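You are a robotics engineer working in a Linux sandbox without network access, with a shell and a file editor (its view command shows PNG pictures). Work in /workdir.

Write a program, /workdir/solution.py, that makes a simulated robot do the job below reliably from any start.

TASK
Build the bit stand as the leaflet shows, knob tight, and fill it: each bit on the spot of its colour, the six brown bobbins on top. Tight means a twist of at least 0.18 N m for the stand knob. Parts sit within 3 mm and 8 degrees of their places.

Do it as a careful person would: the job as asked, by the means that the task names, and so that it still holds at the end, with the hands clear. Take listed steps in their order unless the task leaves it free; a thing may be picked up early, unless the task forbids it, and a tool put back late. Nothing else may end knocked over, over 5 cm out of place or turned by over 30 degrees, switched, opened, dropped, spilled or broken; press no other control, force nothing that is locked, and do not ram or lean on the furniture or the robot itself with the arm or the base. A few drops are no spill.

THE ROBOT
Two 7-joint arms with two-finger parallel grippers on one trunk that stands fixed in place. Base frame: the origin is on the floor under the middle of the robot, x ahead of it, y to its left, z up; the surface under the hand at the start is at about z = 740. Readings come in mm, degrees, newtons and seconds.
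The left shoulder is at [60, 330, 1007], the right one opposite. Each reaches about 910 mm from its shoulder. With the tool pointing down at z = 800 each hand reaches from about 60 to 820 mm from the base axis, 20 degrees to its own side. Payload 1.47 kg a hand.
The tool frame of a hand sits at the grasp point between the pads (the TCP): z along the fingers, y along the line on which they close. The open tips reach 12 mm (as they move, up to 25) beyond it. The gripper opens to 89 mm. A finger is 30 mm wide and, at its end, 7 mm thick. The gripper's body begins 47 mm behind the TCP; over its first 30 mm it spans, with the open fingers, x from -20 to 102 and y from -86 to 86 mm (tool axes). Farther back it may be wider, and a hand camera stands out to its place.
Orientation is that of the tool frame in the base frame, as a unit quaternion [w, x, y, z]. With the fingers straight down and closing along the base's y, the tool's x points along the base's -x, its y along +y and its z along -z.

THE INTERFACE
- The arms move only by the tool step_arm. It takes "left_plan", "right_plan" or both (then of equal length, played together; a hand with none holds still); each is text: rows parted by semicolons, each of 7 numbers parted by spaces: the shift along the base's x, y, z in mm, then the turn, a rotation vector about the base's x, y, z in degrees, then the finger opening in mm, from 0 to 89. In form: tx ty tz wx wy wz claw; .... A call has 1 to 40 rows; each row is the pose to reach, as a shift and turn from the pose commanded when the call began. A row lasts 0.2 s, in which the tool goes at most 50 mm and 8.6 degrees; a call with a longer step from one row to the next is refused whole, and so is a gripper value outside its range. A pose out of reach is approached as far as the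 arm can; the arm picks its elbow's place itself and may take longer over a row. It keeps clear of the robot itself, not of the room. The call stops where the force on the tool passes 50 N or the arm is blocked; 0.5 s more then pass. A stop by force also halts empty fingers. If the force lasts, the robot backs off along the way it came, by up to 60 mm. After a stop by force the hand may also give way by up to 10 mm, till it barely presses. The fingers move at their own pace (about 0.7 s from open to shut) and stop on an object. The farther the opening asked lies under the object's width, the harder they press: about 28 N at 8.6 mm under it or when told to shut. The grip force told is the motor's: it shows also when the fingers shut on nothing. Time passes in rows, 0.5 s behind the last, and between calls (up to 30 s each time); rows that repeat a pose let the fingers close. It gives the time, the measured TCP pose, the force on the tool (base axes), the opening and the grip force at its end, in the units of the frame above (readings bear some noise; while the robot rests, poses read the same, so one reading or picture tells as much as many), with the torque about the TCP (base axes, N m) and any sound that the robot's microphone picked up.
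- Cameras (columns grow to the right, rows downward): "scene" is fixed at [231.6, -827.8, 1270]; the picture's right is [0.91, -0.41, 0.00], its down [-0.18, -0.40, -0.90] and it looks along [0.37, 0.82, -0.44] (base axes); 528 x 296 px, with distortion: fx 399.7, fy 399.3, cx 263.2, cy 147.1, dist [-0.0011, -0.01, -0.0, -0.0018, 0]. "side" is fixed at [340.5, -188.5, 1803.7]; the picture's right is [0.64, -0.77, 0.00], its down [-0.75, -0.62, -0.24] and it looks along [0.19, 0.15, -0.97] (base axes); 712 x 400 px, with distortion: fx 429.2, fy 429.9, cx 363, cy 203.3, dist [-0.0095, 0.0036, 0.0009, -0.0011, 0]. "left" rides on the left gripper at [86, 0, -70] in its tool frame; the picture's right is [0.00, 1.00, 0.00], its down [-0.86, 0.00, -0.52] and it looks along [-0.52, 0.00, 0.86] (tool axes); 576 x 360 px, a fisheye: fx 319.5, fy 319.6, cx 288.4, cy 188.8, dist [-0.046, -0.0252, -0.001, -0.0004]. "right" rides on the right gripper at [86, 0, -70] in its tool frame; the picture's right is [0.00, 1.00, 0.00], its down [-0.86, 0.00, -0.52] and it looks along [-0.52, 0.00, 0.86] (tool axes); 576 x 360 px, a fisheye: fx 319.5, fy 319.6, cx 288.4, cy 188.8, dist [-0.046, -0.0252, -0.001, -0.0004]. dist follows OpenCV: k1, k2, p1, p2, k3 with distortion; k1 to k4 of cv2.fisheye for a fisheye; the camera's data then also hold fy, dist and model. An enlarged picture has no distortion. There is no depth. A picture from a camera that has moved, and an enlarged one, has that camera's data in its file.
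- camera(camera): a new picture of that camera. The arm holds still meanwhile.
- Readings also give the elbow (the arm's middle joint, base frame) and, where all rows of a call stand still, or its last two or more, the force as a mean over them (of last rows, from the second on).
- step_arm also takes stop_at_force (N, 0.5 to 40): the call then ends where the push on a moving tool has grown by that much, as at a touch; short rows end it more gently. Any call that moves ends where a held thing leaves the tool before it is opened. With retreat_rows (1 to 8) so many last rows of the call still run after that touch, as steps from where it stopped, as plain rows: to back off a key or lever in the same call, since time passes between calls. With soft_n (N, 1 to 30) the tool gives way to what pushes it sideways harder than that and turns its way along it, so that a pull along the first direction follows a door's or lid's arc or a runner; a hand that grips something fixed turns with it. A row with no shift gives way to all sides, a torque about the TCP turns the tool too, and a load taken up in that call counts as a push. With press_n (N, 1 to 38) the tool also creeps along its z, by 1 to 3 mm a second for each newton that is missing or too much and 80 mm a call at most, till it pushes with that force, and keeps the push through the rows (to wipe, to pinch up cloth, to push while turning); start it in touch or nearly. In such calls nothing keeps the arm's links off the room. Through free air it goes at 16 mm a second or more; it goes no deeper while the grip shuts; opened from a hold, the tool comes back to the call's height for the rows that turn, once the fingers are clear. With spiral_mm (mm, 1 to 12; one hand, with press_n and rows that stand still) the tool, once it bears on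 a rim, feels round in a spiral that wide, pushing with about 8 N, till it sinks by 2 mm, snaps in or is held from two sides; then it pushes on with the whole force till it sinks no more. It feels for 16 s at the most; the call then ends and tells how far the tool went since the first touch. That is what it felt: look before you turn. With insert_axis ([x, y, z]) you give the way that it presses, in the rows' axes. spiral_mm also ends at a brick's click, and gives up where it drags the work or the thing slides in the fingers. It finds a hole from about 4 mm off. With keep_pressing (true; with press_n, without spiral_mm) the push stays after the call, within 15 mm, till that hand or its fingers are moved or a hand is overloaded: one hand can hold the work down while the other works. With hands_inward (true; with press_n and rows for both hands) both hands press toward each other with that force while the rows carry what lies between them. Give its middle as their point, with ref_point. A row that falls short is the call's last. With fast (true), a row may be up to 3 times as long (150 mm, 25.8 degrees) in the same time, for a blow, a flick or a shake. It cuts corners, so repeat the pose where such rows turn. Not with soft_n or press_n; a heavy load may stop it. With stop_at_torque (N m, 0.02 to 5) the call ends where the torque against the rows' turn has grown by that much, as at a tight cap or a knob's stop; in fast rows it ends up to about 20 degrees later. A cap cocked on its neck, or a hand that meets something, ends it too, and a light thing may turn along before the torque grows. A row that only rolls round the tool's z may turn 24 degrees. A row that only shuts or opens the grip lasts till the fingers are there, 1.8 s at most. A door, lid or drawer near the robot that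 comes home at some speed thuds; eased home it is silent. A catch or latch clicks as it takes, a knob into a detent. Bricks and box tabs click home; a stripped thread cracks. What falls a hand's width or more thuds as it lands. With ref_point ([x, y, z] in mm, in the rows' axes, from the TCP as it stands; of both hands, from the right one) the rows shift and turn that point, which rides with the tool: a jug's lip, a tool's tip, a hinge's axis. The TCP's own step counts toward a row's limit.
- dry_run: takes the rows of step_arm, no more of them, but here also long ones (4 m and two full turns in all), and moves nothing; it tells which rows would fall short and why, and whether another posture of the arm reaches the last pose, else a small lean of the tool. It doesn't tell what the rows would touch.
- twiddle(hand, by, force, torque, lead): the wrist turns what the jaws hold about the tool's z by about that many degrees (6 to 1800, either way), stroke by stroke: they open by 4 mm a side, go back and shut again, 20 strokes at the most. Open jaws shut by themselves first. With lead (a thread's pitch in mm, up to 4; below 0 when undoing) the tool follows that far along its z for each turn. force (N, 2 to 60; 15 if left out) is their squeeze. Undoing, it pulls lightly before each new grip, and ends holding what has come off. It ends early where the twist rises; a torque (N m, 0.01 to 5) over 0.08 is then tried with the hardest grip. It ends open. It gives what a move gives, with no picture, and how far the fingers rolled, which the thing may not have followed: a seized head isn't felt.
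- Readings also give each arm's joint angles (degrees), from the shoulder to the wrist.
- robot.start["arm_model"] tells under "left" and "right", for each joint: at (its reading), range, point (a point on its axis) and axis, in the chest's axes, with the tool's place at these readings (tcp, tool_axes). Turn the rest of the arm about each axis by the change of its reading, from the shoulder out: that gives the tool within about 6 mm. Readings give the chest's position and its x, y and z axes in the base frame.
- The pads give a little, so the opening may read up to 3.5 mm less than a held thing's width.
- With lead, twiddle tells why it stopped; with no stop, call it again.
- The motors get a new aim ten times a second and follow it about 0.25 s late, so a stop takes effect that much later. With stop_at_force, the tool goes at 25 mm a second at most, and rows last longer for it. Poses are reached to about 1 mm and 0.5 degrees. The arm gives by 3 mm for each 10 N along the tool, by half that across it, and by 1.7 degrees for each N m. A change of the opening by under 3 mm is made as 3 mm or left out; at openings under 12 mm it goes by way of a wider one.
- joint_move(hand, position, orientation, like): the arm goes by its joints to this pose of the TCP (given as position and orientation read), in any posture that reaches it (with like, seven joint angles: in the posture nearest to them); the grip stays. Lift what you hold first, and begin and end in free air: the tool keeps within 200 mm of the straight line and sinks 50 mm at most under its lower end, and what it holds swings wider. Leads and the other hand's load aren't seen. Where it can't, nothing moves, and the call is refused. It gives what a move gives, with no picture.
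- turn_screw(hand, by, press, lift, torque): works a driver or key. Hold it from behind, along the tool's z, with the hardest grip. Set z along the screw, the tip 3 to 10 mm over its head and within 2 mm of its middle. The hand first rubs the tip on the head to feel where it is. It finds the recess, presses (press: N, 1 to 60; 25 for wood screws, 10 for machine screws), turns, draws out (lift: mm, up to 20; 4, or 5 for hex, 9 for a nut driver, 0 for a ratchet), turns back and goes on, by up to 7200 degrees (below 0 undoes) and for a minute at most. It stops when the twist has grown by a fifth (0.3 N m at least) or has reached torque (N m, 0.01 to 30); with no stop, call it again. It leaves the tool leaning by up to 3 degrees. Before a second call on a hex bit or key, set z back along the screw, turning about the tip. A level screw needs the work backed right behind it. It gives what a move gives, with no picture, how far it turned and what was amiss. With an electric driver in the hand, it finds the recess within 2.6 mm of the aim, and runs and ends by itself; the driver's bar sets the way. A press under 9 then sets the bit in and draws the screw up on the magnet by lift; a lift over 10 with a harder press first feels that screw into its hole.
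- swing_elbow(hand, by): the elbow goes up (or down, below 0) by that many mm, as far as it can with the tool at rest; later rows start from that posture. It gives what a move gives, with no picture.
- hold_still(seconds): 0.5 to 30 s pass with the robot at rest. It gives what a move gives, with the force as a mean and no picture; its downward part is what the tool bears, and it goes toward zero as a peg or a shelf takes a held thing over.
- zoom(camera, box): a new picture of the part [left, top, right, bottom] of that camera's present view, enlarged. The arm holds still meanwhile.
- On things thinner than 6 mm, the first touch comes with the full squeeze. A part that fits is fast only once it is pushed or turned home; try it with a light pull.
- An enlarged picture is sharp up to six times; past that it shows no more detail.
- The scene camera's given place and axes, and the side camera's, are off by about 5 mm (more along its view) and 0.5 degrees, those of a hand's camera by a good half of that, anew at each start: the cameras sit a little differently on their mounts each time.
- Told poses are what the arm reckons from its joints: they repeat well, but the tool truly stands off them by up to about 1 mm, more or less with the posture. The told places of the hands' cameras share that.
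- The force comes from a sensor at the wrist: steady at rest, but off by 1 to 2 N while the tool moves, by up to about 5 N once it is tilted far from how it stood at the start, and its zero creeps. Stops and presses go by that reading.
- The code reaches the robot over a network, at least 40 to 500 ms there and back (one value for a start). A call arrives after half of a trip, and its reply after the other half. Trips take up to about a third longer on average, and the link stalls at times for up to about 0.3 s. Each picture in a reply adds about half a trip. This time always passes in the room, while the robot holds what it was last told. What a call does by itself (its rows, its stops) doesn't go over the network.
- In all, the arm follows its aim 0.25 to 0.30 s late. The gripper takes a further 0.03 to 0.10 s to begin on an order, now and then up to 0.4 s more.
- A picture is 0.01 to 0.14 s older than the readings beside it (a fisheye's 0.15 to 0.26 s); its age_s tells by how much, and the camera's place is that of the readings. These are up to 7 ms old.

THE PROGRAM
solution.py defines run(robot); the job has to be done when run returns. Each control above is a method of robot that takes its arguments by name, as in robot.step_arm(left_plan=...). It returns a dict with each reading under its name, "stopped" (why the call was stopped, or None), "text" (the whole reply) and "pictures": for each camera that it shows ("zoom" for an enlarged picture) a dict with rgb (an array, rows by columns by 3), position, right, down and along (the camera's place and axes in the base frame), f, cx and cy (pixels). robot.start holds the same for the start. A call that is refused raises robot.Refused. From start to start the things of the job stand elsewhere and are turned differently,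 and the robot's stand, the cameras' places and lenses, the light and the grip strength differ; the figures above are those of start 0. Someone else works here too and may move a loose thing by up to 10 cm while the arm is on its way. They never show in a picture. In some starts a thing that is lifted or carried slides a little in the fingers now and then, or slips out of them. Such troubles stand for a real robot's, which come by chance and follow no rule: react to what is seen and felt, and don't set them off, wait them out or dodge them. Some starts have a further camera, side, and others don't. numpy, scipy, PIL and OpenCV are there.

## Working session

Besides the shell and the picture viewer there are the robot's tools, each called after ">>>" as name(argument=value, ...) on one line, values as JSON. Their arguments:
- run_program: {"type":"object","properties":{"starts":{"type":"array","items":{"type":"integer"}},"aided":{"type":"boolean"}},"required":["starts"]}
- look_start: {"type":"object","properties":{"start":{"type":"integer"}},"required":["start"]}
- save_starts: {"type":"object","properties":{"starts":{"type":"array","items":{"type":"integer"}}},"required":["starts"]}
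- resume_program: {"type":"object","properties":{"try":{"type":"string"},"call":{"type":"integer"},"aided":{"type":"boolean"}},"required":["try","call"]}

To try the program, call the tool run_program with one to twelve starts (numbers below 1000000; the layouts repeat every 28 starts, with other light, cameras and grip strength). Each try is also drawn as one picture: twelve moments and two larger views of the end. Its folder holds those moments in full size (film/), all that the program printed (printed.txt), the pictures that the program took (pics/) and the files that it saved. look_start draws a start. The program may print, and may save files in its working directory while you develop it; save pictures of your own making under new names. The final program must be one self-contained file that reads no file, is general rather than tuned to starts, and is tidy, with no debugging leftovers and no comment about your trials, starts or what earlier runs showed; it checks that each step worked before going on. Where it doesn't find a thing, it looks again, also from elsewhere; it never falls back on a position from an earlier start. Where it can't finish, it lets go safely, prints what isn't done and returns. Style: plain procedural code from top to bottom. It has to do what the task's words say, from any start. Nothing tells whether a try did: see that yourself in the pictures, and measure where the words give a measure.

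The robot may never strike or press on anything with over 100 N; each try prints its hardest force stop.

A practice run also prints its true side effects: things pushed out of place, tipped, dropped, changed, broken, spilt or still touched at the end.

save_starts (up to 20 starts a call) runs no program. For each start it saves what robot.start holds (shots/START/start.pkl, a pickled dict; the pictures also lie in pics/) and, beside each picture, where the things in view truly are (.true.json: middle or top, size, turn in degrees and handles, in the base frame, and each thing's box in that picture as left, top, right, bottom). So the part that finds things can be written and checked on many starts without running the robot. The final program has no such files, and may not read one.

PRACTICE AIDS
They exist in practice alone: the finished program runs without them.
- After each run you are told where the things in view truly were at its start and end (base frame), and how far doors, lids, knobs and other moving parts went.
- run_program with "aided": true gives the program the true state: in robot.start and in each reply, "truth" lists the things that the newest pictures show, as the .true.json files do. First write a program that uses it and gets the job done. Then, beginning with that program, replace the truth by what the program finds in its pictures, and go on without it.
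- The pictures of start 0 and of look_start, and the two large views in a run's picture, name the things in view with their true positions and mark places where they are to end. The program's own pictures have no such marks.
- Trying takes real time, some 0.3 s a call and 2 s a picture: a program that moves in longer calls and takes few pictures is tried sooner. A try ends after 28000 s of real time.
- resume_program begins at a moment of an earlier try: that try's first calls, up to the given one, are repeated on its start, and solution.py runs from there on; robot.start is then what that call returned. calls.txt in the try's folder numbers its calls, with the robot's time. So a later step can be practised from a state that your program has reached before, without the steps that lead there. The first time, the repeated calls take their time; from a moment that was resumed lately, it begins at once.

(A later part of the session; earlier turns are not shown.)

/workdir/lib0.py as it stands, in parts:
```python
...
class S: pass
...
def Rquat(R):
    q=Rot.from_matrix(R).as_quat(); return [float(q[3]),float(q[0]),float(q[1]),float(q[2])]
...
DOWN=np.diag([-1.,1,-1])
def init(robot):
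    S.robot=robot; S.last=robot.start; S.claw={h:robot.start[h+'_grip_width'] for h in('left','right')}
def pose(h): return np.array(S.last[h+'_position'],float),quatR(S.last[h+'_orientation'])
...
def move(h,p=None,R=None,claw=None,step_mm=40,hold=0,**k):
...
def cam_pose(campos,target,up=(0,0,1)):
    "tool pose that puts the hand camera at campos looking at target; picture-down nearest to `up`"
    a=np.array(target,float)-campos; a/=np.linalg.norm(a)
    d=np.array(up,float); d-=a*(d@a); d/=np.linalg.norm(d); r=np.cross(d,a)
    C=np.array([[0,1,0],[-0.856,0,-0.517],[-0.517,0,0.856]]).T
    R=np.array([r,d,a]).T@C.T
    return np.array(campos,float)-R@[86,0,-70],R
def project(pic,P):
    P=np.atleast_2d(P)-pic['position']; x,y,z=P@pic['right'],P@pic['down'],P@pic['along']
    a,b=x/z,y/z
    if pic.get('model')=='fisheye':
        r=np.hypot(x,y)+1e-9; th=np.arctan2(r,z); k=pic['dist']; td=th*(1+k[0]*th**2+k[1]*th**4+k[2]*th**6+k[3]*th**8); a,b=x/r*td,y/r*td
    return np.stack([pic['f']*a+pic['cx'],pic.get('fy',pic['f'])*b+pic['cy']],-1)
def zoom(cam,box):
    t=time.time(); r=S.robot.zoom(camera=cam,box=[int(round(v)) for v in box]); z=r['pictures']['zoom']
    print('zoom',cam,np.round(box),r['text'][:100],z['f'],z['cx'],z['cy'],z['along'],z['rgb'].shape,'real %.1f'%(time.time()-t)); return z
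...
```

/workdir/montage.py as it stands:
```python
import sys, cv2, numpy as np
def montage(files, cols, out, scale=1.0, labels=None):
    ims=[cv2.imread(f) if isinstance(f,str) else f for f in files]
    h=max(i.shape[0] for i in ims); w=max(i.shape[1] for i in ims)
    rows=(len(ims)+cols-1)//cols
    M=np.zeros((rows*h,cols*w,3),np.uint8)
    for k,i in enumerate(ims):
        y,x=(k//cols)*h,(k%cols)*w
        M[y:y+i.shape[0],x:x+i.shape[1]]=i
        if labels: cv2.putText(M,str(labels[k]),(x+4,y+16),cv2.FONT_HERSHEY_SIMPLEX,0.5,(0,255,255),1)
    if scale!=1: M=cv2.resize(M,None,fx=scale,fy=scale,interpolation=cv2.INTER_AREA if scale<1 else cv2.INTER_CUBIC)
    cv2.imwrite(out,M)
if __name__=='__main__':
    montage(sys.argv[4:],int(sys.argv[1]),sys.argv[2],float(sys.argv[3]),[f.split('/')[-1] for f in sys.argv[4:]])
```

>>> run_program(starts=[0], aided=true)

```text
start 0: the program ran to its end; ended at 21 s after 20 calls; force stops 0; side effects: none; picture: runs/004_start0/film.png
truly, at the start (base frame, mm): bit stand base middle [615.0, -40.0, 809.0], turned -90.0 degrees; barrel stone middle [554.0, 76.0, 757.0], turned 167.0 degrees; bullet stone middle [590.0, 103.0, 759.0], turned -130.0 degrees; ball stone middle [751.0, 193.0, 754.0], turned -73.0 degrees; cup stone middle [734.0, -34.0, 755.0], turned -76.0 degrees; saucer stone middle [683.0, 159.0, 760.0], turned -172.0 degrees; felt cone middle [725.0, 283.0, 756.0], turned 85.0 degrees; rubber point middle [758.0, 103.0, 755.0], turned -151.0 degrees; bristle wheel middle [624.0, 259.0, 763.0], turned -147.0 degrees; flap wheel middle [578.0, 304.0, 758.0], turned 150.0 degrees; buffing wheel middle [720.0, 142.0, 760.0], turned 78.0 degrees; turned spacer middle [534.0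, -290.0, 764.0], turned -26.0 degrees; upper tier middle [493.0, -209.0, 778.0], turned 89.0 degrees; sanding bobbin middle [621.0, 104.0, 759.0], turned 147.0 degrees; sanding bobbin middle [589.0, -175.0, 755.0], turned 33.0 degrees; sanding bobbin middle [686.0, -279.0, 755.0], turned 21.0 degrees
truly, at the end (base frame, mm): bit stand base middle [615.0, -40.0, 809.0], turned -90.0 degrees; barrel stone middle [554.0, 76.0, 757.0], turned 167.0 degrees; bullet stone middle [590.0, 103.0, 759.0], turned -130.0 degrees; ball stone middle [751.0, 193.0, 754.0], turned -73.0 degrees; cup stone middle [734.0, -34.0, 755.0], turned -76.0 degrees; saucer stone middle [683.0, 159.0, 760.0], turned -172.0 degrees; felt cone middle [725.0, 283.0, 756.0], turned 85.0 degrees; rubber point middle [758.0, 103.0, 755.0], turned -151.0 degrees; bristle wheel middle [624.0, 259.0, 763.0], turned -147.0 degrees; flap wheel middle [578.0, 304.0, 758.0], turned 150.0 degrees; buffing wheel middle [720.0, 142.0, 760.0], turned 78.0 degrees; turned spacer middle [534.0, -290.0, 764.0], turned -26.0 degrees; upper tier middle [493.0, -209.0, 778.0], turned 89.0 degrees; sanding bobbin middle [621.0, 104.0, 759.0], turned 147.0 degrees; sanding bobbin middle [589.0, -175.0, 755.0], turned 33.0 degrees; sanding bobbin middle [686.0, -279.0, 755.0], turned 21.0 degrees
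57.0]
left joints allow a turn about the tool's z of: [120.0, -230.0]
chest position: [-0.0, 0.1, 1006.9]
chest axes: [[1.0, 0.0, 0.0], [0.0, 1.0, 0.0], [0.0, 0.0, 1.0]]
move right 14 rows err [-15.1 -25.8  14.6] [-12.9  12.8 -21.2] stopped None w 88.8 F [0.5, -0.3, -0.5] J [109.5, -115.7, -54.2, 139.6, -71.6, 84.5, -175.5] real 4.1 t 6.0 []
camera real 1.7
zoom right [188  89 388 289] 2.66 times; it has an f, cx and cy of its own 849.3 288.9 287.0 [ 0.3495  0.9166 -0.1943] (576, 576, 3) real 1.3
move left 5 rows err [0. 0. 0.] [ 0.  -0.  -0.1] stopped None w 12.8 F [-0.1, 0.0, 0.0] J [38.7, 1.9, -4.0, 117.6, 0.3, 60.5, -55.6] real 1.9 t 8.6 []
zoom right [188  89 388 289] 2.66 times; it has an f, cx and cy of its own 849.3 288.9 287.0 [ 0.3499  0.9164 -0.1944] (576, 576, 3) real 1.0
zoom right [238 189 338 289] 5.48 times; it has an f, cx and cy of its own 1751.7 290.1 -1.0 [ 0.3499  0.9164 -0.1943] (576, 576, 3) real 1.1
camera real 1.2
move left 12 rows err [0.  0.1 0. ] [0.  0.1 0.2] stopped None w 12.8 F [0.1, 0.1, -0.2] J [35.8, 2.0, -1.1, 117.5, 0.1, 60.6, -145.2] real 3.9 t 12.1 []
camera real 1.4
zoom right [188  89 388 289] 2.66 times; it has an f, cx and cy of its own 849.3 288.9 287.0 [ 0.3499  0.9164 -0.1943] (576, 576, 3) real 1.1
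zoom right [238 189 338 289] 5.48 times; it has an f, cx and cy of its own 1751.7 290.1 -1.0 [ 0.3499  0.9164 -0.1943] (576, 576, 3) real 1.1
move left 5 rows err [ 0.  -0.1  0. ] [ 0.  -0.   0.1] stopped None w 29.5 F [0.0, 0.1, -0.4] J [35.8, 2.0, -1.2, 117.5, 0.1, 60.6, -145.0] real 2.1 t 14.5 []
zoom right [238 189 338 289] 5.48 times; it has an f, cx and cy of its own 1751.7 290.1 -1.0 [ 0.3499  0.9164 -0.1943] (576, 576, 3) real 1.0
move left 7 rows err [-0.7  0.3  0.1] [-0.2 -0.   0. ] stopped None w 29.5 F [0.1, -0.2, 0.1] J [27.0, -28.6, -17.4, 128.8, -8.2, 78.8, -166.5] real 2.7 t 16.7 []
move right 11 rows err [0.1 0.2 0.1] [-0.1  0.  -0.3] stopped None w 88.8 F [0.1, 0.4, 0.5] J [160.1, -72.3, -89.6, 77.6, -63.0, 100.1, -120.1] real 3.7 t 19.5 []
move right 3 rows err [ 0.2 -0.4 -0.5] [-0.1  0.  -0.1] stopped None w 88.8 F [0.3, 0.3, 0.7] J [158.5, -77.9, -94.6, 82.6, -67.6, 92.7, -119.6] real 2.0 t 20.8 []
camera real 1.2
zoom right [240 140 336 236] 5.90 times; it has an f, cx and cy of its own 1884.8 290.3 292.8 [ 0.3402 -0.0033 -0.9403] (576, 576, 3) real 1.1
zoom right [258 159 318 219] 6.73 times; it has an f, cx and cy of its own 2148.7 290.2 286.4 [ 0.3404 -0.0031 -0.9403] (576, 576, 3) real 1.0
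```

```bash
cd /workdir; head -30 runs/004_start0/printed.txt; python3 montage.py 4 tmp/m.png 0.85 $(ls runs/004_start0/pics/*.png | grep -v 000_)
```

```text
move left 12 rows err [ 0.  -0.7 -0.3] [0.  0.2 0.2] stopped None w 88.8 F [0.3, 0.2, 0.2] J [38.7, 2.0, -4.0, 117.5, 0.3, 60.6, -55.3] real 3.5 t 3.0 []
t: 3.0
left_position: [450.0, 59.3, 949.7]
left_orientation: [0.001, 0.708, -0.706, -0.001]
left_ft_force: [0.3, 0.2, 0.2]
left_moment: [-0.03, 0.04, 0.0]
left_grip_width: 88.8
left_gripper_force: 0.1
left_joint angles: [38.7, 2.0, -4.0, 117.5, 0.3, 60.6, -55.3]
left_elbow: [110.8, 294.0, 1297.9]
right_position: [394.7, -241.6, 1077.8]
right_orientation: [0.001, -0.001, 1.0, 0.0]
right_ft_force: [0.1, 0.0, -0.1]
right_moment: [0.01, 0.01, 0.0]
right_grip_width: 88.8
right_gripper_force: 0.0
right_joint angles: [76.1, -39.7, -42.5, 121.9, -25.6, 89.6, -139.0]
right_elbow: [57.2, -490.8, 1257.0]
left joints allow a turn about the tool's z of: [120.0, -230.0]
chest position: [-0.0, 0.1, 1006.9]
chest axes: [[1.0, 0.0, 0.0], [0.0, 1.0, 0.0], [0.0, 0.0, 1.0]]
move right 14 rows err [-15.1 -25.8  14.6] [-12.9  12.8 -21.2] stopped None w 88.8 F [0.5, -0.3, -0.5] J [109.5, -115.7, -54.2, 139.6, -71.6, 84.5, -175.5] real 4.1 t 6.0 []
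camera real 1.7
zoom right [188  89 388 289] 2.66 times; it has an f, cx and cy of its own 849.3 288.9 287.0 [ 0.3495  0.9166 -0.1943] (576, 576, 3) real 1.3
move left 5 rows err [0. 0. 0.] [ 0.  -0.  -0.1] stopped None w 12.8 F [-0.1, 0.0, 0.0] J [38.7, 1.9, -4.0, 117.6, 0.3, 60.5, -55.6] real 1.9 t 8.6 []
zoom right [188  89 388 289] 2.66 times; it has an f, cx and cy of its own 849.3 288.9 287.0 [ 0.3499  0.9164 -0.1944] (576, 576, 3) real 1.0
zoom right [238 189 338 289] 5.48 times; it has an f, cx and cy of its own 1751.7 290.1 -1.0 [ 0.3499  0.9164 -0.1943] (576, 576, 3) real 1.1
camera real 1.2
move left 12 rows err [0.  0.1 0. ] [0.  0.1 0.2] stopped None w 12.8 F [0.1, 0.1, -0.2] J [35.8, 2.0, -1.1, 117.5, 0.1, 60.6, -145.2] real 3.9 t 12.1 []
camera real 1.4
```

View /workdir/tmp/m.png

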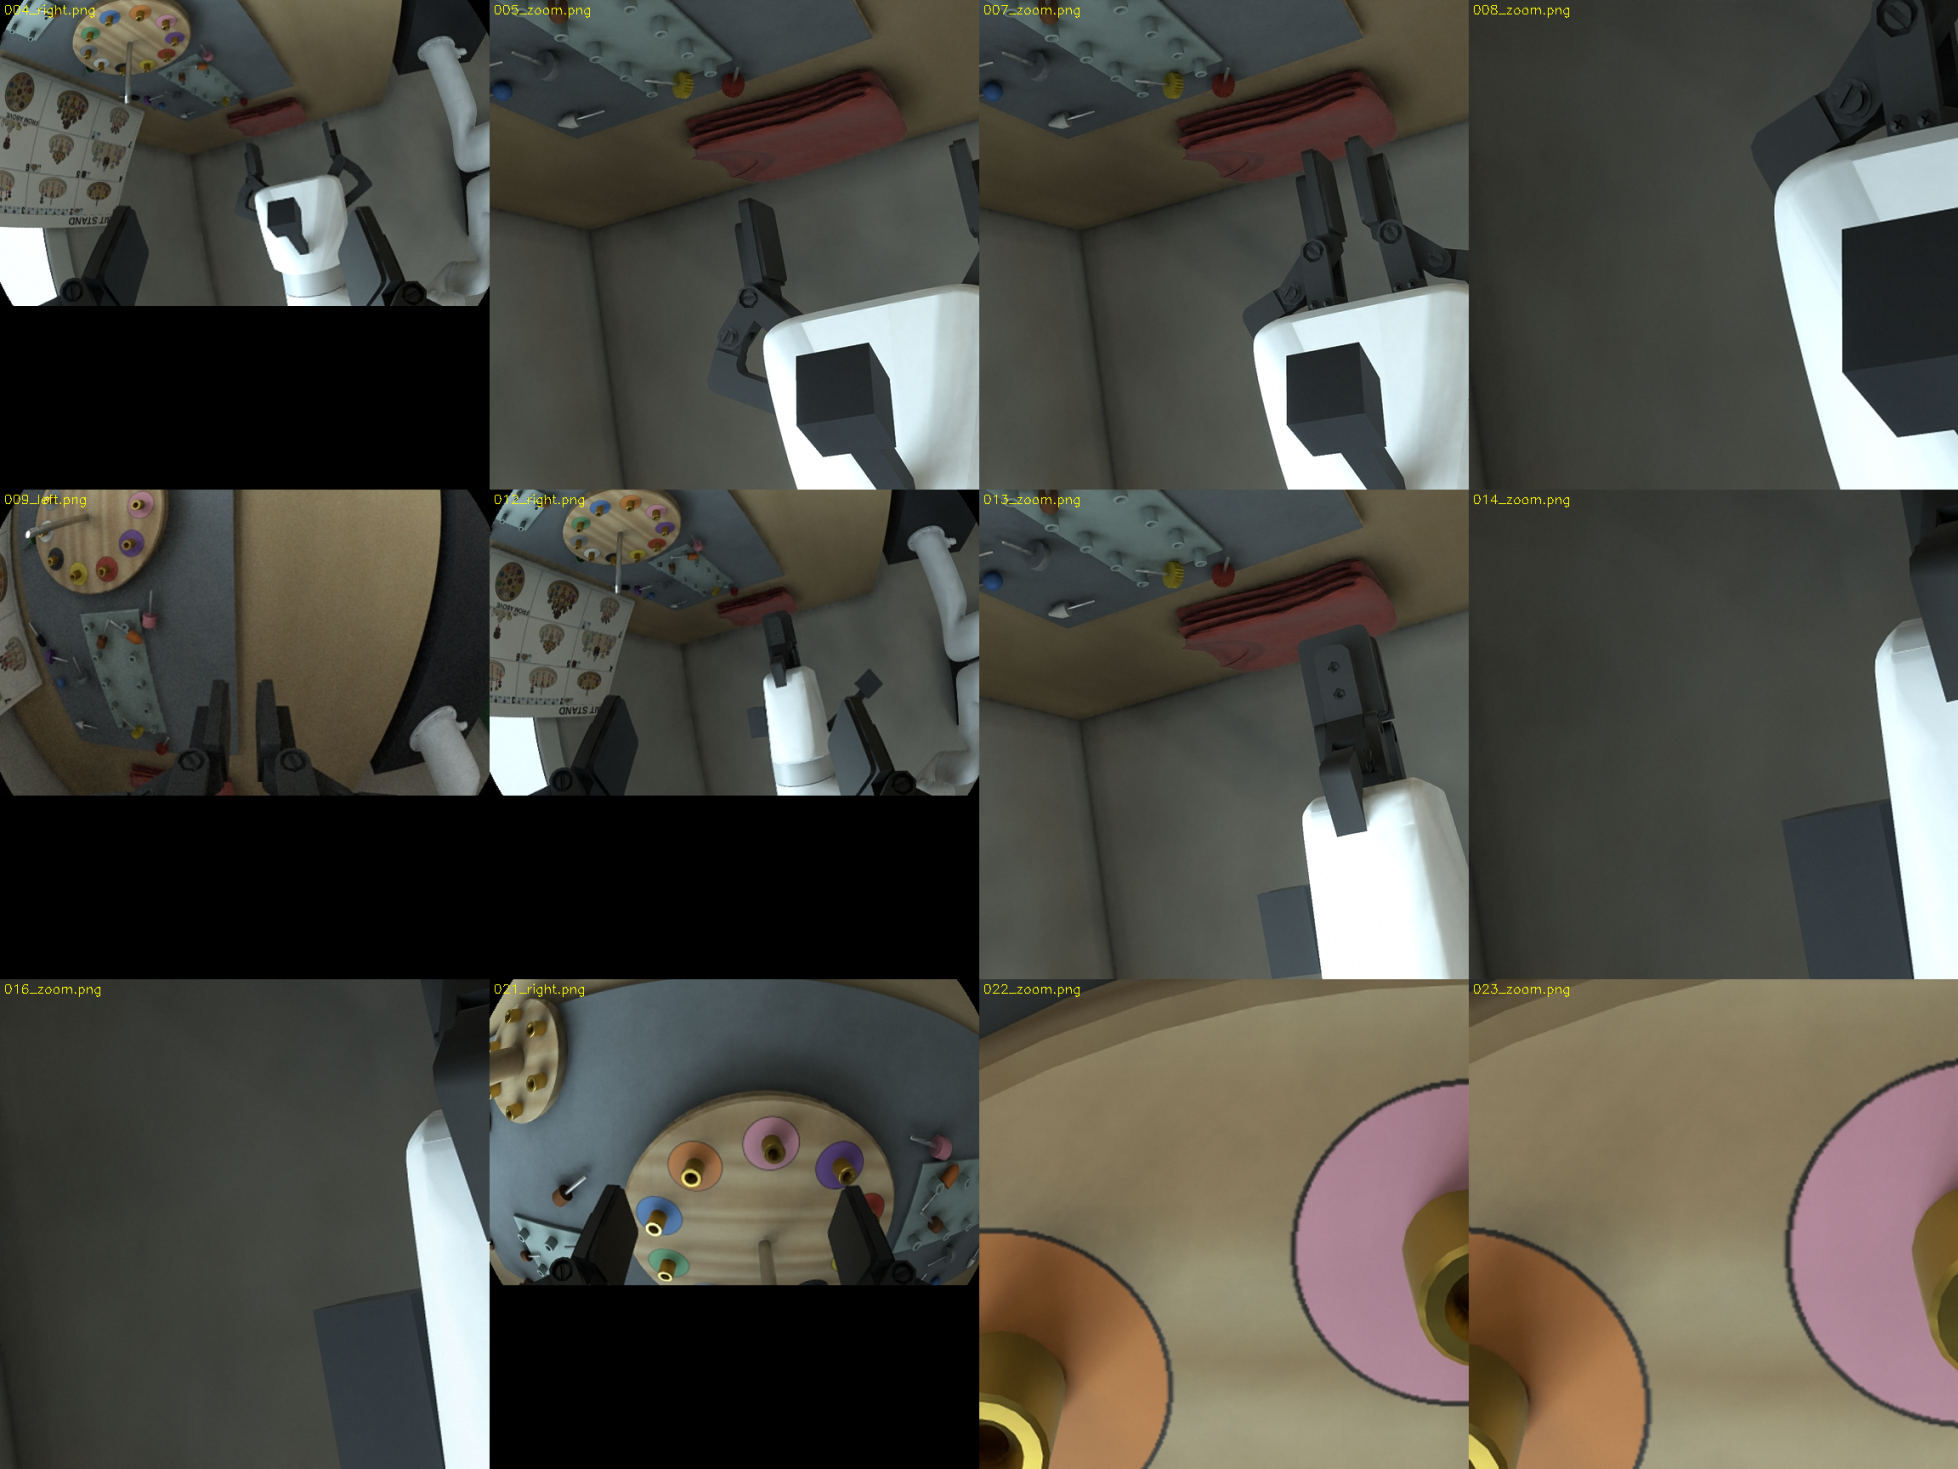

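```bash
cd /workdir; cat > kin.py <<'E'
import numpy as np
from scipy.spatial.transform import Rotation as Rot
def axrot(a,t):
    K=np.array([[0,-a[2],a[1]],[a[2],0,-a[0]],[-a[1],a[0],0]])
    return np.eye(3)+np.sin(t)*K+(1-np.cos(t))*K@K
class Arm:
    def __init__(s,start,h):
        m=start['arm_model'][h]; c=np.array(start['chest position'])
        s.at=np.array(m['at']); s.rng=np.array(m['range']); s.pt=np.array(m['point'])+c
        s.ax=np.array(m['axis']); s.ax/=np.linalg.norm(s.ax,axis=1)[:,None]; s.tcp=np.array(m['tcp'])+c; s.R=np.array(m['tool_axes']).T
    def fk(s,q):
        R=np.eye(3); t=np.zeros(3); P=[];A=[]
        for i in range(7):
            P.append(R@s.pt[i]+t); A.append(R@s.ax[i])
            Q=axrot(s.ax[i],np.radians(q[i]-s.at[i])); t=t+R@(s.pt[i]-Q@s.pt[i]); R=R@Q
        return R@s.tcp+t,R@s.R,np.array(P),np.array(A)
    def ik(s,p,R,q,rest=None,n=60,gain=0.15):
        q=np.array(q,float)
        for it in range(n):
            p0,R0,P,A=s.fk(q)
            e=np.r_[(p-p0)/300,Rot.from_matrix(R@R0.T).as_rotvec()]
            J=np.vstack([np.cross(A,p0-P).T/300,A.T])
            Ji=J.T@np.linalg.inv(J@J.T+1e-3*np.eye(6))
            dq=Ji@e
            if rest is not None and it<n-10:
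                g=np.radians(np.nan_to_num(rest-q)); dq+=gain*(g-Ji@J@g)
            m=np.abs(dq).max()
            if m>0.3:dq*=0.3/m
            q=np.clip(q+np.degrees(dq),s.rng[:,0]+2,s.rng[:,1]-2)
        return q,np.linalg.norm(e[:3])*300,np.degrees(np.linalg.norm(e[3:]))
E
python3 -c "
import pickle
from kin import *
from lib0 import *
d=pickle.load(open('shots/0/start.pkl','rb'))
L,Rr=Arm(d,'left'),Arm(d,'right')
np.set_printoptions(precision=1,suppress=True)
print(L.fk([38.7, 2.0, -4.0, 117.5, 0.3, 60.6, -55.3])[:2])
print(Rr.fk([160.1, -72.3, -89.6, 77.6, -63.0, 100.1, -120.1])[:2])
for A in (L,Rr):
    for q in ([0]*7,[0,0,0,90,0,90,0],[0,20,0,90,0,70,0],[20,20,0,90,0,70,0]):
        p,R,P,Ax=A.fk(q); print(q,p,R.T.ravel(),P[[3,5]].ravel())
"

```

```text
(array([449.7,  59.4, 949.8]), array([[ 0., -1., -0.],
       [-1., -0., -0.],
       [ 0.,  0., -1.]]))
(array([570.5, -59.9, 894.1]), array([[-1. ,  0. , -0.2],
       [ 0. ,  1. , -0. ],
       [ 0.2, -0. , -1. ]]))
[0, 0, 0, 0, 0, 0, 0] [ -41.   330.1 1889.1] [-1. -0.  0.  0. -1.  0.  0.  0.  1.] [ 112.5  330.2 1299.9   35.   330.1 1642.4]
[0, 0, 0, 90, 0, 90, 0] [ 531.   330.2 1130.6] [ 1.  0. -0.  0. -1. -0. -0.  0. -1.] [ 112.5  330.2 1299.9  455.   330.2 1377.3]
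[0, 20, 0, 90, 0, 70, 0] [633.9 330.2 973.2] [ 1.  0. -0.  0. -1. -0. -0.  0. -1.] [ 209.5  330.2 1264.3  557.9  330.2 1219.9]
[20, 20, 0, 90, 0, 70, 0] [599.3 133.9 973.2] [ 0.9 -0.3 -0.  -0.3 -0.9 -0.   0.   0.  -1. ] [ 200.5  279.  1264.3  527.9  159.9 1219.9]
[0, 0, 0, 0, 0, 0, 0] [ -41.2 -330.  1889.2] [-1.  0. -0. -0. -1. -0. -0. -0.  1.] [ 112.5 -329.9 1299.9   34.9 -329.9 1642.4]
[0, 0, 0, 90, 0, 90, 0] [ 531.  -330.1 1130.7] [ 1. -0.  0. -0. -1.  0.  0. -0. -1.] [ 112.5 -329.9 1299.9  455.  -329.9 1377.5]
[0, 20, 0, 90, 0, 70, 0] [ 633.9 -330.1  973.2] [ 1. -0.  0. -0. -1.  0.  0. -0. -1.] [ 209.5 -329.9 1264.3  557.9 -329.9 1220. ]
[20, 20, 0, 90, 0, 70, 0] [ 599.4 -133.8  973.2] [ 0.9  0.3  0.   0.3 -0.9  0.   0.  -0.  -1. ] [ 200.5 -278.8 1264.3  527.9 -159.6 1220. ]
```

```bash
cd /workdir; cat >> lib0.py <<'E'
from kin import Arm
def arm(h):
    if not hasattr(S,'arms'): S.arms={}
    if h not in S.arms: S.arms[h]=Arm(S.robot.start,h)
    return S.arms[h]
def best_q(h,p,R):
    A=arm(h); best=None; nan=np.nan
    for j5 in (0,-80,80):
      for j7 in (-120,0,120):
        q,ep,er=A.ik(np.array(p,float),R,[20,10,0,100,j5,70,j7],rest=np.array([nan,nan,0,nan,0,nan,nan]),n=40)
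        c=ep*100+er*100+abs(q[2])+0.5*abs(q[4])+0.1*abs(q[6])
        if best is None or c<best[0]: best=(c,q,ep,er)
    return best[1:]
def jmove(h,p,R):
    q,ep,er=best_q(h,p,R); t=time.time(); t0=S.last['t']
    try:
        S.last=r=S.robot.joint_move(hand=h,position=[float(v) for v in p],orientation=Rquat(R),like=[float(v) for v in q])
    except S.robot.Refused as e:
        print('refused',e,q.round(),ep,er); return
    p1,R1=pose(h)
    print('jmove',h,'like',q.round(),'%.1f %.1f'%(ep,er),'J',r[h+'_joint angles'],'err',(p1-p).round(1),np.degrees(Rot.from_matrix(R1@R.T).as_rotvec()).round(1),r['stopped'],'real %.1f sim %.1f'%(time.time()-t,r['t']-t0))
    return r
def frame(z,x):
    z=np.array(z,float); z/=np.linalg.norm(z); x=np.array(x,float); x-=z*(x@z); x/=np.linalg.norm(x)
    return np.array([x,np.cross(z,x),z]).T
def zoom_at(h,P,size):
    p,R=pose(h); C=np.array([[0,1,0],[-0.856,0,-0.517],[-0.517,0,0.856]]).T; M=R@C
    pic=dict(S.robot.start['pictures'].get(h) or S.pic0[h]); pic.update(position=p+R@[86,0,-70],right=M[:,0],down=M[:,1],along=M[:,2])
    u,v=project(pic,np.array(P,float))[0]
    return zoom(h,[u-size/2,v-size/2,u+size/2,v+size/2])
E
cat > solution.py <<'E'
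import sys; sys.path.insert(0,'/workdir')
from lib0 import *
import pickle
def run(robot):
    init(robot); print(time.time()); out=[]
    jmove('right',*cam_pose(np.array([480,-20,1200.]),[480,-20,900],up=(0,-1,0)))
    jmove('left',[480,-20,900],frame([0,-1,0],[1,0,0]))
    def shot(P,size):
        z=zoom_at('right',P,size); out.append((z,pose('left'),S.last['left_grip_width']))
    move('left',claw=16,hold=3)
    shot([480,-20,900],96); shot([480,60,900],220)
    move('left',R=frame([0,-1,0],[0,0,1]))
    shot([480,-20,900],96); shot([480,60,900],220)
    move('left',claw=34,hold=3);shot([480,-20,900],120)
    move('left',claw=89,hold=3);shot([480,0,900],200)
    print(robot.dry_run(left_plan='0 0 50 0 0 0 80; 600 0 50 0 0 0 80; 0 0 50 0 170 0 80')['text'])
    print(robot.dry_run(left_plan='0 0 50 0 0 0 80'))
    pickle.dump(out,open('/workdir/tmp/grip.pkl','wb'))
    print(time.time())
E
```

```text
(no output)
```

>>> run_program(starts=[0,1,2])

```text
start 0: the program crashed; ended at 7 s after 5 calls; force stops 0; side effects: none; picture: runs/005_start0/film.png
truly, at the start (base frame, mm): bit stand base middle [615.0, -40.0, 809.0], turned -90.0 degrees; barrel stone middle [554.0, 76.0, 757.0], turned 167.0 degrees; bullet stone middle [590.0, 103.0, 759.0], turned -130.0 degrees; ball stone middle [751.0, 193.0, 754.0], turned -73.0 degrees; cup stone middle [734.0, -34.0, 755.0], turned -76.0 degrees; saucer stone middle [683.0, 159.0, 760.0], turned -172.0 degrees; felt cone middle [725.0, 283.0, 756.0], turned 85.0 degrees; rubber point middle [758.0, 103.0, 755.0], turned -151.0 degrees; bristle wheel middle [624.0, 259.0, 763.0], turned -147.0 degrees; flap wheel middle [578.0, 304.0, 758.0], turned 150.0 degrees; buffing wheel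 middle [720.0, 142.0, 760.0], turned 78.0 degrees; turned spacer middle [534.0, -290.0, 764.0], turned -26.0 degrees; upper tier middle [493.0, -209.0, 778.0], turned 89.0 degrees; sanding bobbin middle [621.0, 104.0, 759.0], turned 147.0 degrees; sanding bobbin middle [589.0, -175.0, 755.0], turned 33.0 degrees; sanding bobbin middle [686.0, -279.0, 755.0], turned 21.0 degrees
truly, at the end (base frame, mm): bit stand base middle [615.0, -40.0, 809.0], turned -90.0 degrees; barrel stone middle [554.0, 76.0, 757.0], turned 167.0 degrees; bullet stone middle [590.0, 103.0, 759.0], turned -130.0 degrees; ball stone middle [751.0, 193.0, 754.0], turned -73.0 degrees; cup stone middle [734.0, -34.0, 755.0], turned -76.0 degrees; saucer stone middle [683.0, 159.0, 760.0], turned -172.0 degrees; felt cone middle [725.0, 283.0, 756.0], turned 85.0 degrees; rubber point middle [758.0, 103.0, 755.0], turned -151.0 degrees; bristle wheel middle [624.0, 259.0, 763.0], turned -147.0 degrees; flap wheel middle [578.0, 304.0, 758.0], turned 150.0 degrees; buffing wheel middle [720.0, 142.0, 760.0], turned 78.0 degrees; turned spacer middle [534.0, -290.0, 764.0], turned -26.0 degrees; upper tier middle [493.0, -209.0, 778.0], turned 89.0 degrees; sanding bobbin middle [621.0, 104.0, 759.0], turned 147.0 degrees; sanding bobbin middle [589.0, -175.0, 755.0], turned 33.0 degrees; sanding bobbin middle [686.0, -279.0, 755.0], turned 21.0 degrees
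1798257056.7537951
jmove right like [ 23.  -7.  -2. 110.  31.  68. -79.] 0.0 0.0 J [23.3, -6.5, -2.2, 110.0, 31.3, 67.7, -78.9] err [ 0.3 -0.3  0.4] [ 0.  -0.   0.2] None real 1.6 sim 2.1
jmove left like [  2.  28.  14. 126. 100.  78. -66.] 0.0 0.0 J [2.0, 28.3, 13.8, 126.4, 100.2, 78.3, -65.8] err [-0.6 -0.1  0.2] [-0.2  0.2  0. ] None real 1.5 sim 3.0
move left 4 rows err [ 0.8 -0.3 -0.2] [0. 0. 0.] stopped None w 15.6 F [0.5, -0.4, 0.0] J [2.0, 28.4, 13.8, 126.3, 100.3, 78.2, -65.8] real 1.0 t 7.1 []
zoom right [240. 141. 336. 237.] 5.89 times; it has an f, cx and cy of its own 1882.1 290.3 286.5 [ 1.6e-03  6.0e-04 -1.0e+00] (576, 576, 3) real 1.0
Traceback (most recent call last):
  File "solution.py", line 11, in run
    shot([480,-20,900],96); shot([480,60,900],220)
                            ~~~~^^^^^^^^^^^^^^^^^^
  File "solution.py", line 9, in shot
    z=zoom_at('right',P,size); out.append((z,pose('left'),S.last['left_grip_width']))
  File "/workdir/lib0.py", line 78, in zoom_at
    return zoom(h,[u-size/2,v-size/2,u+size/2,v+size/2])
  File "/workdir/lib0.py", line 45, in zoom
    t=time.time(); r=S.robot.zoom(camera=cam,box=[int(round(v)) for v in box]); z=r['pictures']['zoom']
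                     ~~~~~~~~~~~~^^^^^^^^^^^^^^^^^^^^^^^^^^^^^^^^^^^^^^^^^^^^^
Refused: -4 is not a number from 0 to 360

start 1: the program crashed; ended at 11 s after 5 calls; force stops 0; side effects: none; picture: runs/005_start1/film.png
truly, at the start (base frame, mm): bit stand base middle [576.0, -32.0, 809.0], turned -176.0 degrees; barrel stone middle [729.0, 25.0, 757.0], turned 14.0 degrees; bullet stone middle [693.0, -121.0, 755.0], turned 172.0 degrees; ball stone middle [584.0, 283.0, 757.0], turned 34.0 degrees; cup stone middle [722.0, 99.0, 754.0], turned 34.0 degrees; saucer stone middle [687.0, 177.0, 760.0], turned -98.0 degrees; felt cone middle [656.0, 284.0, 756.0], turned 3.0 degrees; rubber point middle [572.0, 140.0, 776.0], turned -89.0 degrees; bristle wheel middle [691.0, 222.0, 759.0], turned 107.0 degrees; flap wheel middle [694.0, 259.0, 758.0], turned -15.0 degrees; buffing wheel middle [736.0, -136.0, 760.0], turned 59.0 degrees; turned spacer middle [493.0, -306.0, 764.0], turned 130.0 degrees; upper tier middle [473.0, -208.0, 778.0], turned 164.0 degrees; sanding bobbin middle [581.0, -253.0, 755.0], turned 177.0 degrees; sanding bobbin middle [608.0, -217.0, 755.0], turned -55.0 degrees; sanding bobbin middle [725.0, -398.0, 755.0], turned -103.0 degrees
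truly, at the end (base frame, mm): bit stand base middle [576.0, -32.0, 809.0], turned -176.0 degrees; barrel stone middle [729.0, 25.0, 757.0], turned 14.0 degrees; bullet stone middle [693.0, -121.0, 755.0], turned 172.0 degrees; ball stone middle [584.0, 283.0, 757.0], turned 34.0 degrees; cup stone middle [722.0, 99.0, 754.0], turned 34.0 degrees; saucer stone middle [687.0, 177.0, 760.0], turned -98.0 degrees; felt cone middle [656.0, 284.0, 756.0], turned 3.0 degrees; rubber point middle [572.0, 140.0, 776.0], turned -89.0 degrees; bristle wheel middle [691.0, 222.0, 759.0], turned 107.0 degrees; flap wheel middle [694.0, 259.0, 758.0], turned -15.0 degrees; buffing wheel middle [736.0, -136.0, 760.0], turned 59.0 degrees; turned spacer middle [493.0, -306.0, 764.0], turned 130.0 degrees; upper tier middle [473.0, -208.0, 778.0], turned 164.0 degrees; sanding bobbin middle [581.0, -253.0, 755.0], turned 177.0 degrees; sanding bobbin middle [608.0, -217.0, 755.0], turned -55.0 degrees; sanding bobbin middle [725.0, -398.0, 755.0], turned -103.0 degrees
1798257060.1121838
jmove right like [ 23.  -7.  -2. 110.  31.  68. -79.] 0.0 0.0 J [17.4, -6.5, 3.3, 110.0, 31.9, 67.9, -79.5] err [-0.2  0.2 -0.4] [-0.1 -0.1  0.2] None real 2.6 sim 5.1
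jmove left like [  2.  28.  14. 126. 100.  78. -66.] 0.0 0.0 J [1.8, 28.5, 14.0, 126.2, 100.1, 78.3, -65.8] err [ 0.4  0.3 -0.4] [-0.3  0.2  0. ] None real 1.7 sim 3.1
move left 4 rows err [0.1 0.  0.4] [ 0.  -0.2  0. ] stopped None w 16.0 F [0.0, 0.1, -0.1] J [1.8, 28.5, 14.0, 126.2, 100.2, 78.3, -65.9] real 0.9 t 10.2 []
zoom right [241. 141. 337. 237.] 5.89 times; it has an f, cx and cy of its own 1882.1 284.0 286.5 [ 6.0e-04 -1.3e-03 -1.0e+00] (576, 576, 3) real 1.2
Traceback (most recent call last):
  File "solution.py", line 11, in run
    shot([480,-20,900],96); shot([480,60,900],220)
                            ~~~~^^^^^^^^^^^^^^^^^^
  File "solution.py", line 9, in shot
    z=zoom_at('right',P,size); out.append((z,pose('left'),S.last['left_grip_width']))
  File "/workdir/lib0.py", line 78, in zoom_at
    return zoom(h,[u-size/2,v-size/2,u+size/2,v+size/2])
  File "/workdir/lib0.py", line 45, in zoom
    t=time.time(); r=S.robot.zoom(camera=cam,box=[int(round(v)) for v in box]); z=r['pictures']['zoom']
                     ~~~~~~~~~~~~^^^^^^^^^^^^^^^^^^^^^^^^^^^^^^^^^^^^^^^^^^^^^
Refused: -5 is not a number from 0 to 360

start 2: the program crashed; ended at 10 s after 5 calls; force stops 0; side effects: none; picture: runs/005_start2/film.png
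truly, at the start (base frame, mm): bit stand base middle [620.0, -40.0, 809.0], turned -90.0 degrees; barrel stone middle [689.0, 116.0, 757.0], turned 14.0 degrees; bullet stone middle [745.0, -25.0, 755.0], turned 89.0 degrees; ball stone middle [616.0, 270.0, 758.0], turned -169.0 degrees; cup stone middle [592.0, 95.0, 774.0], turned -90.0 degrees; saucer stone middle [744.0, 98.0, 760.0], turned -87.0 degrees; felt cone middle [750.0, 202.0, 756.0], turned -152.0 degrees; rubber point middle [557.0, 168.0, 755.0], turned -72.0 degrees; bristle wheel middle [710.0, 217.0, 759.0], turned -66.0 degrees; flap wheel middle [585.0, 305.0, 758.0], turned -174.0 degrees; buffing wheel middle [718.0, 149.0, 760.0], turned -88.0 degrees; turned spacer middle [491.0, -310.0, 764.0], turned -163.0 degrees; upper tier middle [520.0, -220.0, 778.0], turned 107.0 degrees; sanding bobbin middle [684.0, -155.0, 755.0], turned -178.0 degrees; sanding bobbin middle [731.0, -163.0, 755.0], turned 168.0 degrees; sanding bobbin middle [741.0, -323.0, 755.0], turned -6.0 degrees
truly, at the end (base frame, mm): bit stand base middle [620.0, -40.0, 809.0], turned -90.0 degrees; barrel stone middle [689.0, 116.0, 757.0], turned 14.0 degrees; bullet stone middle [745.0, -25.0, 755.0], turned 89.0 degrees; ball stone middle [616.0, 270.0, 758.0], turned -169.0 degrees; cup stone middle [592.0, 95.0, 774.0], turned -90.0 degrees; saucer stone middle [744.0, 98.0, 760.0], turned -87.0 degrees; felt cone middle [750.0, 202.0, 756.0], turned -152.0 degrees; rubber point middle [557.0, 168.0, 755.0], turned -72.0 degrees; bristle wheel middle [710.0, 217.0, 759.0], turned -66.0 degrees; flap wheel middle [585.0, 305.0, 758.0], turned -174.0 degrees; buffing wheel middle [718.0, 149.0, 760.0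], turned -88.0 degrees; turned spacer middle [491.0, -310.0, 764.0], turned -163.0 degrees; upper tier middle [520.0, -220.0, 778.0], turned 107.0 degrees; sanding bobbin middle [684.0, -155.0, 755.0], turned -178.0 degrees; sanding bobbin middle [731.0, -163.0, 755.0], turned 168.0 degrees; sanding bobbin middle [741.0, -323.0, 755.0], turned -6.0 degrees
1798257059.7050092
jmove right like [ 23.  -7.  -2. 110.  31.  68. -79.] 0.0 0.0 J [23.8, -6.5, -2.5, 109.9, 30.9, 67.6, -78.4] err [0.4 0.2 0.6] [-0.3  0.  -0.1] None real 1.1 sim 2.1
jmove left like [  2.  28.  14. 126. 100.  78. -66.] 0.0 0.0 J [1.0, 28.3, 14.9, 126.3, 99.8, 77.5, -65.6] err [0.2 0.  0.2] [0.1 0.2 0. ] None real 2.4 sim 4.9
move left 4 rows err [-0.1  0.1  0. ] [0. 0. 0.] stopped None w 15.5 F [-0.5, -0.1, -0.1] J [1.0, 28.2, 14.9, 126.4, 99.8, 77.5, -65.6] real 1.1 t 9.1 []
zoom right [240. 140. 336. 236.] 5.90 times; it has an f, cx and cy of its own 1884.8 290.3 292.8 [ 0.0017 -0.0049 -1.    ] (576, 576, 3) real 1.0
Traceback (most recent call last):
  File "solution.py", line 11, in run
    shot([480,-20,900],96); shot([480,60,900],220)
                            ~~~~^^^^^^^^^^^^^^^^^^
  File "solution.py", line 9, in shot
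    z=zoom_at('right',P,size); out.append((z,pose('left'),S.last['left_grip_width']))
  File "/workdir/lib0.py", line 78, in zoom_at
    return zoom(h,[u-size/2,v-size/2,u+size/2,v+size/2])
  File "/workdir/lib0.py", line 45, in zoom
    t=time.time(); r=S.robot.zoom(camera=cam,box=[int(round(v)) for v in box]); z=r['pictures']['zoom']
                     ~~~~~~~~~~~~^^^^^^^^^^^^^^^^^^^^^^^^^^^^^^^^^^^^^^^^^^^^^
Refused: -5 is not a number from 0 to 360
```

```bash
cd /workdir; python3 - <<'E'
s=open('lib0.py').read()
s=s.replace("    return zoom(h,[u-size/2","    u=np.clip(u,size/2,576-size/2); v=np.clip(v,size/2,360-size/2)\n    return zoom(h,[u-size/2")
s=s.replace("def init(robot):\n","def init(robot,name='log'):\n    import sys,os\n    S.tag='%d_%d'%tuple(np.round(robot.start['right_position'][:2]))\n    sys.stdout=open(f'/workdir/tmp/{name}_{S.tag}.txt','w',buffering=1); print(os.getcwd()); np.set_printoptions(precision=2,suppress=True,linewidth=200)\n")
open('lib0.py','w').write(s)
E
```

```text
(no output)
```

>>> run_program(starts=[0], aided=true)

```text
start 0: the program ran to its end; ended at 15 s after 14 calls; force stops 0; side effects: none; picture: runs/006_start0/film.png
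truly, at the start (base frame, mm): bit stand base middle [615.0, -40.0, 809.0], turned -90.0 degrees; barrel stone middle [554.0, 76.0, 757.0], turned 167.0 degrees; bullet stone middle [590.0, 103.0, 759.0], turned -130.0 degrees; ball stone middle [751.0, 193.0, 754.0], turned -73.0 degrees; cup stone middle [734.0, -34.0, 755.0], turned -76.0 degrees; saucer stone middle [683.0, 159.0, 760.0], turned -172.0 degrees; felt cone middle [725.0, 283.0, 756.0], turned 85.0 degrees; rubber point middle [758.0, 103.0, 755.0], turned -151.0 degrees; bristle wheel middle [624.0, 259.0, 763.0], turned -147.0 degrees; flap wheel middle [578.0, 304.0, 758.0], turned 150.0 degrees; buffing wheel middle [720.0, 142.0, 760.0], turned 78.0 degrees; turned spacer middle [534.0, -290.0, 764.0], turned -26.0 degrees; upper tier middle [493.0, -209.0, 778.0], turned 89.0 degrees; sanding bobbin middle [621.0, 104.0, 759.0], turned 147.0 degrees; sanding bobbin middle [589.0, -175.0, 755.0], turned 33.0 degrees; sanding bobbin middle [686.0, -279.0, 755.0], turned 21.0 degrees
truly, at the end (base frame, mm): bit stand base middle [615.0, -40.0, 809.0], turned -90.0 degrees; barrel stone middle [554.0, 76.0, 757.0], turned 167.0 degrees; bullet stone middle [590.0, 103.0, 759.0], turned -130.0 degrees; ball stone middle [751.0, 193.0, 754.0], turned -73.0 degrees; cup stone middle [734.0, -34.0, 755.0], turned -76.0 degrees; saucer stone middle [683.0, 159.0, 760.0], turned -172.0 degrees; felt cone middle [725.0, 283.0, 756.0], turned 85.0 degrees; rubber point middle [758.0, 103.0, 755.0], turned -151.0 degrees; bristle wheel middle [624.0, 259.0, 763.0], turned -147.0 degrees; flap wheel middle [578.0, 304.0, 758.0], turned 150.0 degrees; buffing wheel middle [720.0, 142.0, 760.0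], turned 78.0 degrees; turned spacer middle [534.0, -290.0, 764.0], turned -26.0 degrees; upper tier middle [493.0, -209.0, 778.0], turned 89.0 degrees; sanding bobbin middle [621.0, 104.0, 759.0], turned 147.0 degrees; sanding bobbin middle [589.0, -175.0, 755.0], turned 33.0 degrees; sanding bobbin middle [686.0, -279.0, 755.0], turned 21.0 degrees
```

```bash
cd /workdir; cat tmp/log_*.txt | cut -c1-900 | grep -v '^zoom'; python3 - <<'E'
import pickle,numpy as np,cv2
from lib0 import *
from montage import *
out=pickle.load(open('tmp/grip.pkl','rb'))
ims=[]
for z,(p,R),w in out:
    im=np.clip((z['rgb'][...,::-1]/255.)**0.6*255,0,255).astype(np.uint8).copy()
    side=abs(R[2,1])>0.5
    g=10 if z['f']>1200 else 20
    for a in range(-100,121,g):
        for b in range(-200,41,g):
            q=[a,8 if (g==10) else 0,b] if side else [0,a,b]
            if side and R[2,1]<0: q[1]*=-1
            u,v=project(z,p+R@q)[0]
            cv2.circle(im,(int(u),int(v)),3 if a==0 and b==0 else 1,(0,0,255) if (a==0 or b==0) else (0,255,0),-1)
    ims.append(im)
montage(ims,3,'tmp/m.png')
E
```

```text
/workdir/runs/006_start0
1798257103.8744254
jmove right like [ 23.  -7.  -2. 110.  31.  68. -79.] 0.0 0.0 J [23.3, -6.5, -2.2, 110.0, 31.3, 67.7, -78.9] err [ 0.3 -0.3  0.4] [ 0.  -0.   0.2] None real 1.1 sim 2.1
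jmove left like [  2.  28.  14. 126. 100.  78. -66.] 0.0 0.0 J [2.4, 28.3, 13.3, 126.2, 100.0, 78.2, -65.6] err [ 0.2  0.4 -0.4] [ 0.2  0.  -0.2] None real 1.8 sim 3.0
move left 4 rows err [-0.2 -0.4  0.5] [0. 0. 0.] stopped None w 15.6 F [0.3, -0.6, 0.0] J [2.4, 28.1, 13.4, 126.3, 100.1, 78.1, -65.6] real 1.0 t 7.1 []
move left 12 rows err [-0.2  0.  -0.3] [-0.1  0.  -0.3] stopped None w 15.6 F [0.1, -0.4, 0.2] J [4.3, 28.3, 11.2, 126.2, 100.5, 79.4, -155.6] real 1.4 t 10.5 []
move left 4 rows err [0. 0. 0.] [0.  0.1 0.1] stopped None w 33.6 F [-0.2, -0.4, 0.2] J [4.3, 28.3, 11.2, 126.2, 100.5, 79.4, -155.5] real 0.8 t 12.5 []
move left 4 rows err [0. 0. 0.] [-0.1  0.1 -0.1] stopped None w 88.8 F [-0.1, -0.3, 0.2] J [4.3, 28.3, 11.2, 126.2, 100.5, 79.4, -155.4] real 0.9 t 14.5 []
left hand would fall short: row 2, 3 (row 2: the arm is stretched; short by 308.0 mm and 0.0 degrees; another posture of the arm reaches the last pose)
{'stopped': None, 'text': 'every row is in reach', 'every row is in reach': '', 'truth': [{'name': 'bit stand base', 'centre': [615.0, -40.0, 809.0], 'size': [180.0, 180.0, 120.0], 'yaw': -90.0, 'tilt': 0, 'foot_top_z': [749.0, 869.0]}, {'name': 'barrel stone', 'centre': [554.0, 76.0, 757.0], 'size': [16.0, 16.0, 43.0], 'yaw': 167.0, 'tilt': 90, 'foot_top_z': [749.0, 765.0]}, {'name': 'bullet stone', 'centre': [590.0, 103.0, 759.0], 'size': [13.0, 13.0, 48.0], 'yaw': -130.0, 'tilt': 90, 'foot_top_z': [753.0, 766.0]}, {'name': 'ball stone', 'centre': [751.0, 193.0, 754.0], 'size': [16.0, 16.0, 44.0], 'yaw': -73.0, 'tilt': 79, 'foot_top_z': [742.0, 766.0]}, {'name': 'cup stone', 'centre': [734.0, -34.0, 755.0], 'size': [19.0, 19.0, 42.0], 'yaw': -76.0, 'tilt': 79, 'foot_top_z': [741.0, 768.0]}, {'name': 'saucer stone', 'centre': [683.0, 159.0, 760.0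], 'size': [22.0, 22.0, 41.0], 'yaw': -17
1798257116.9503808
```

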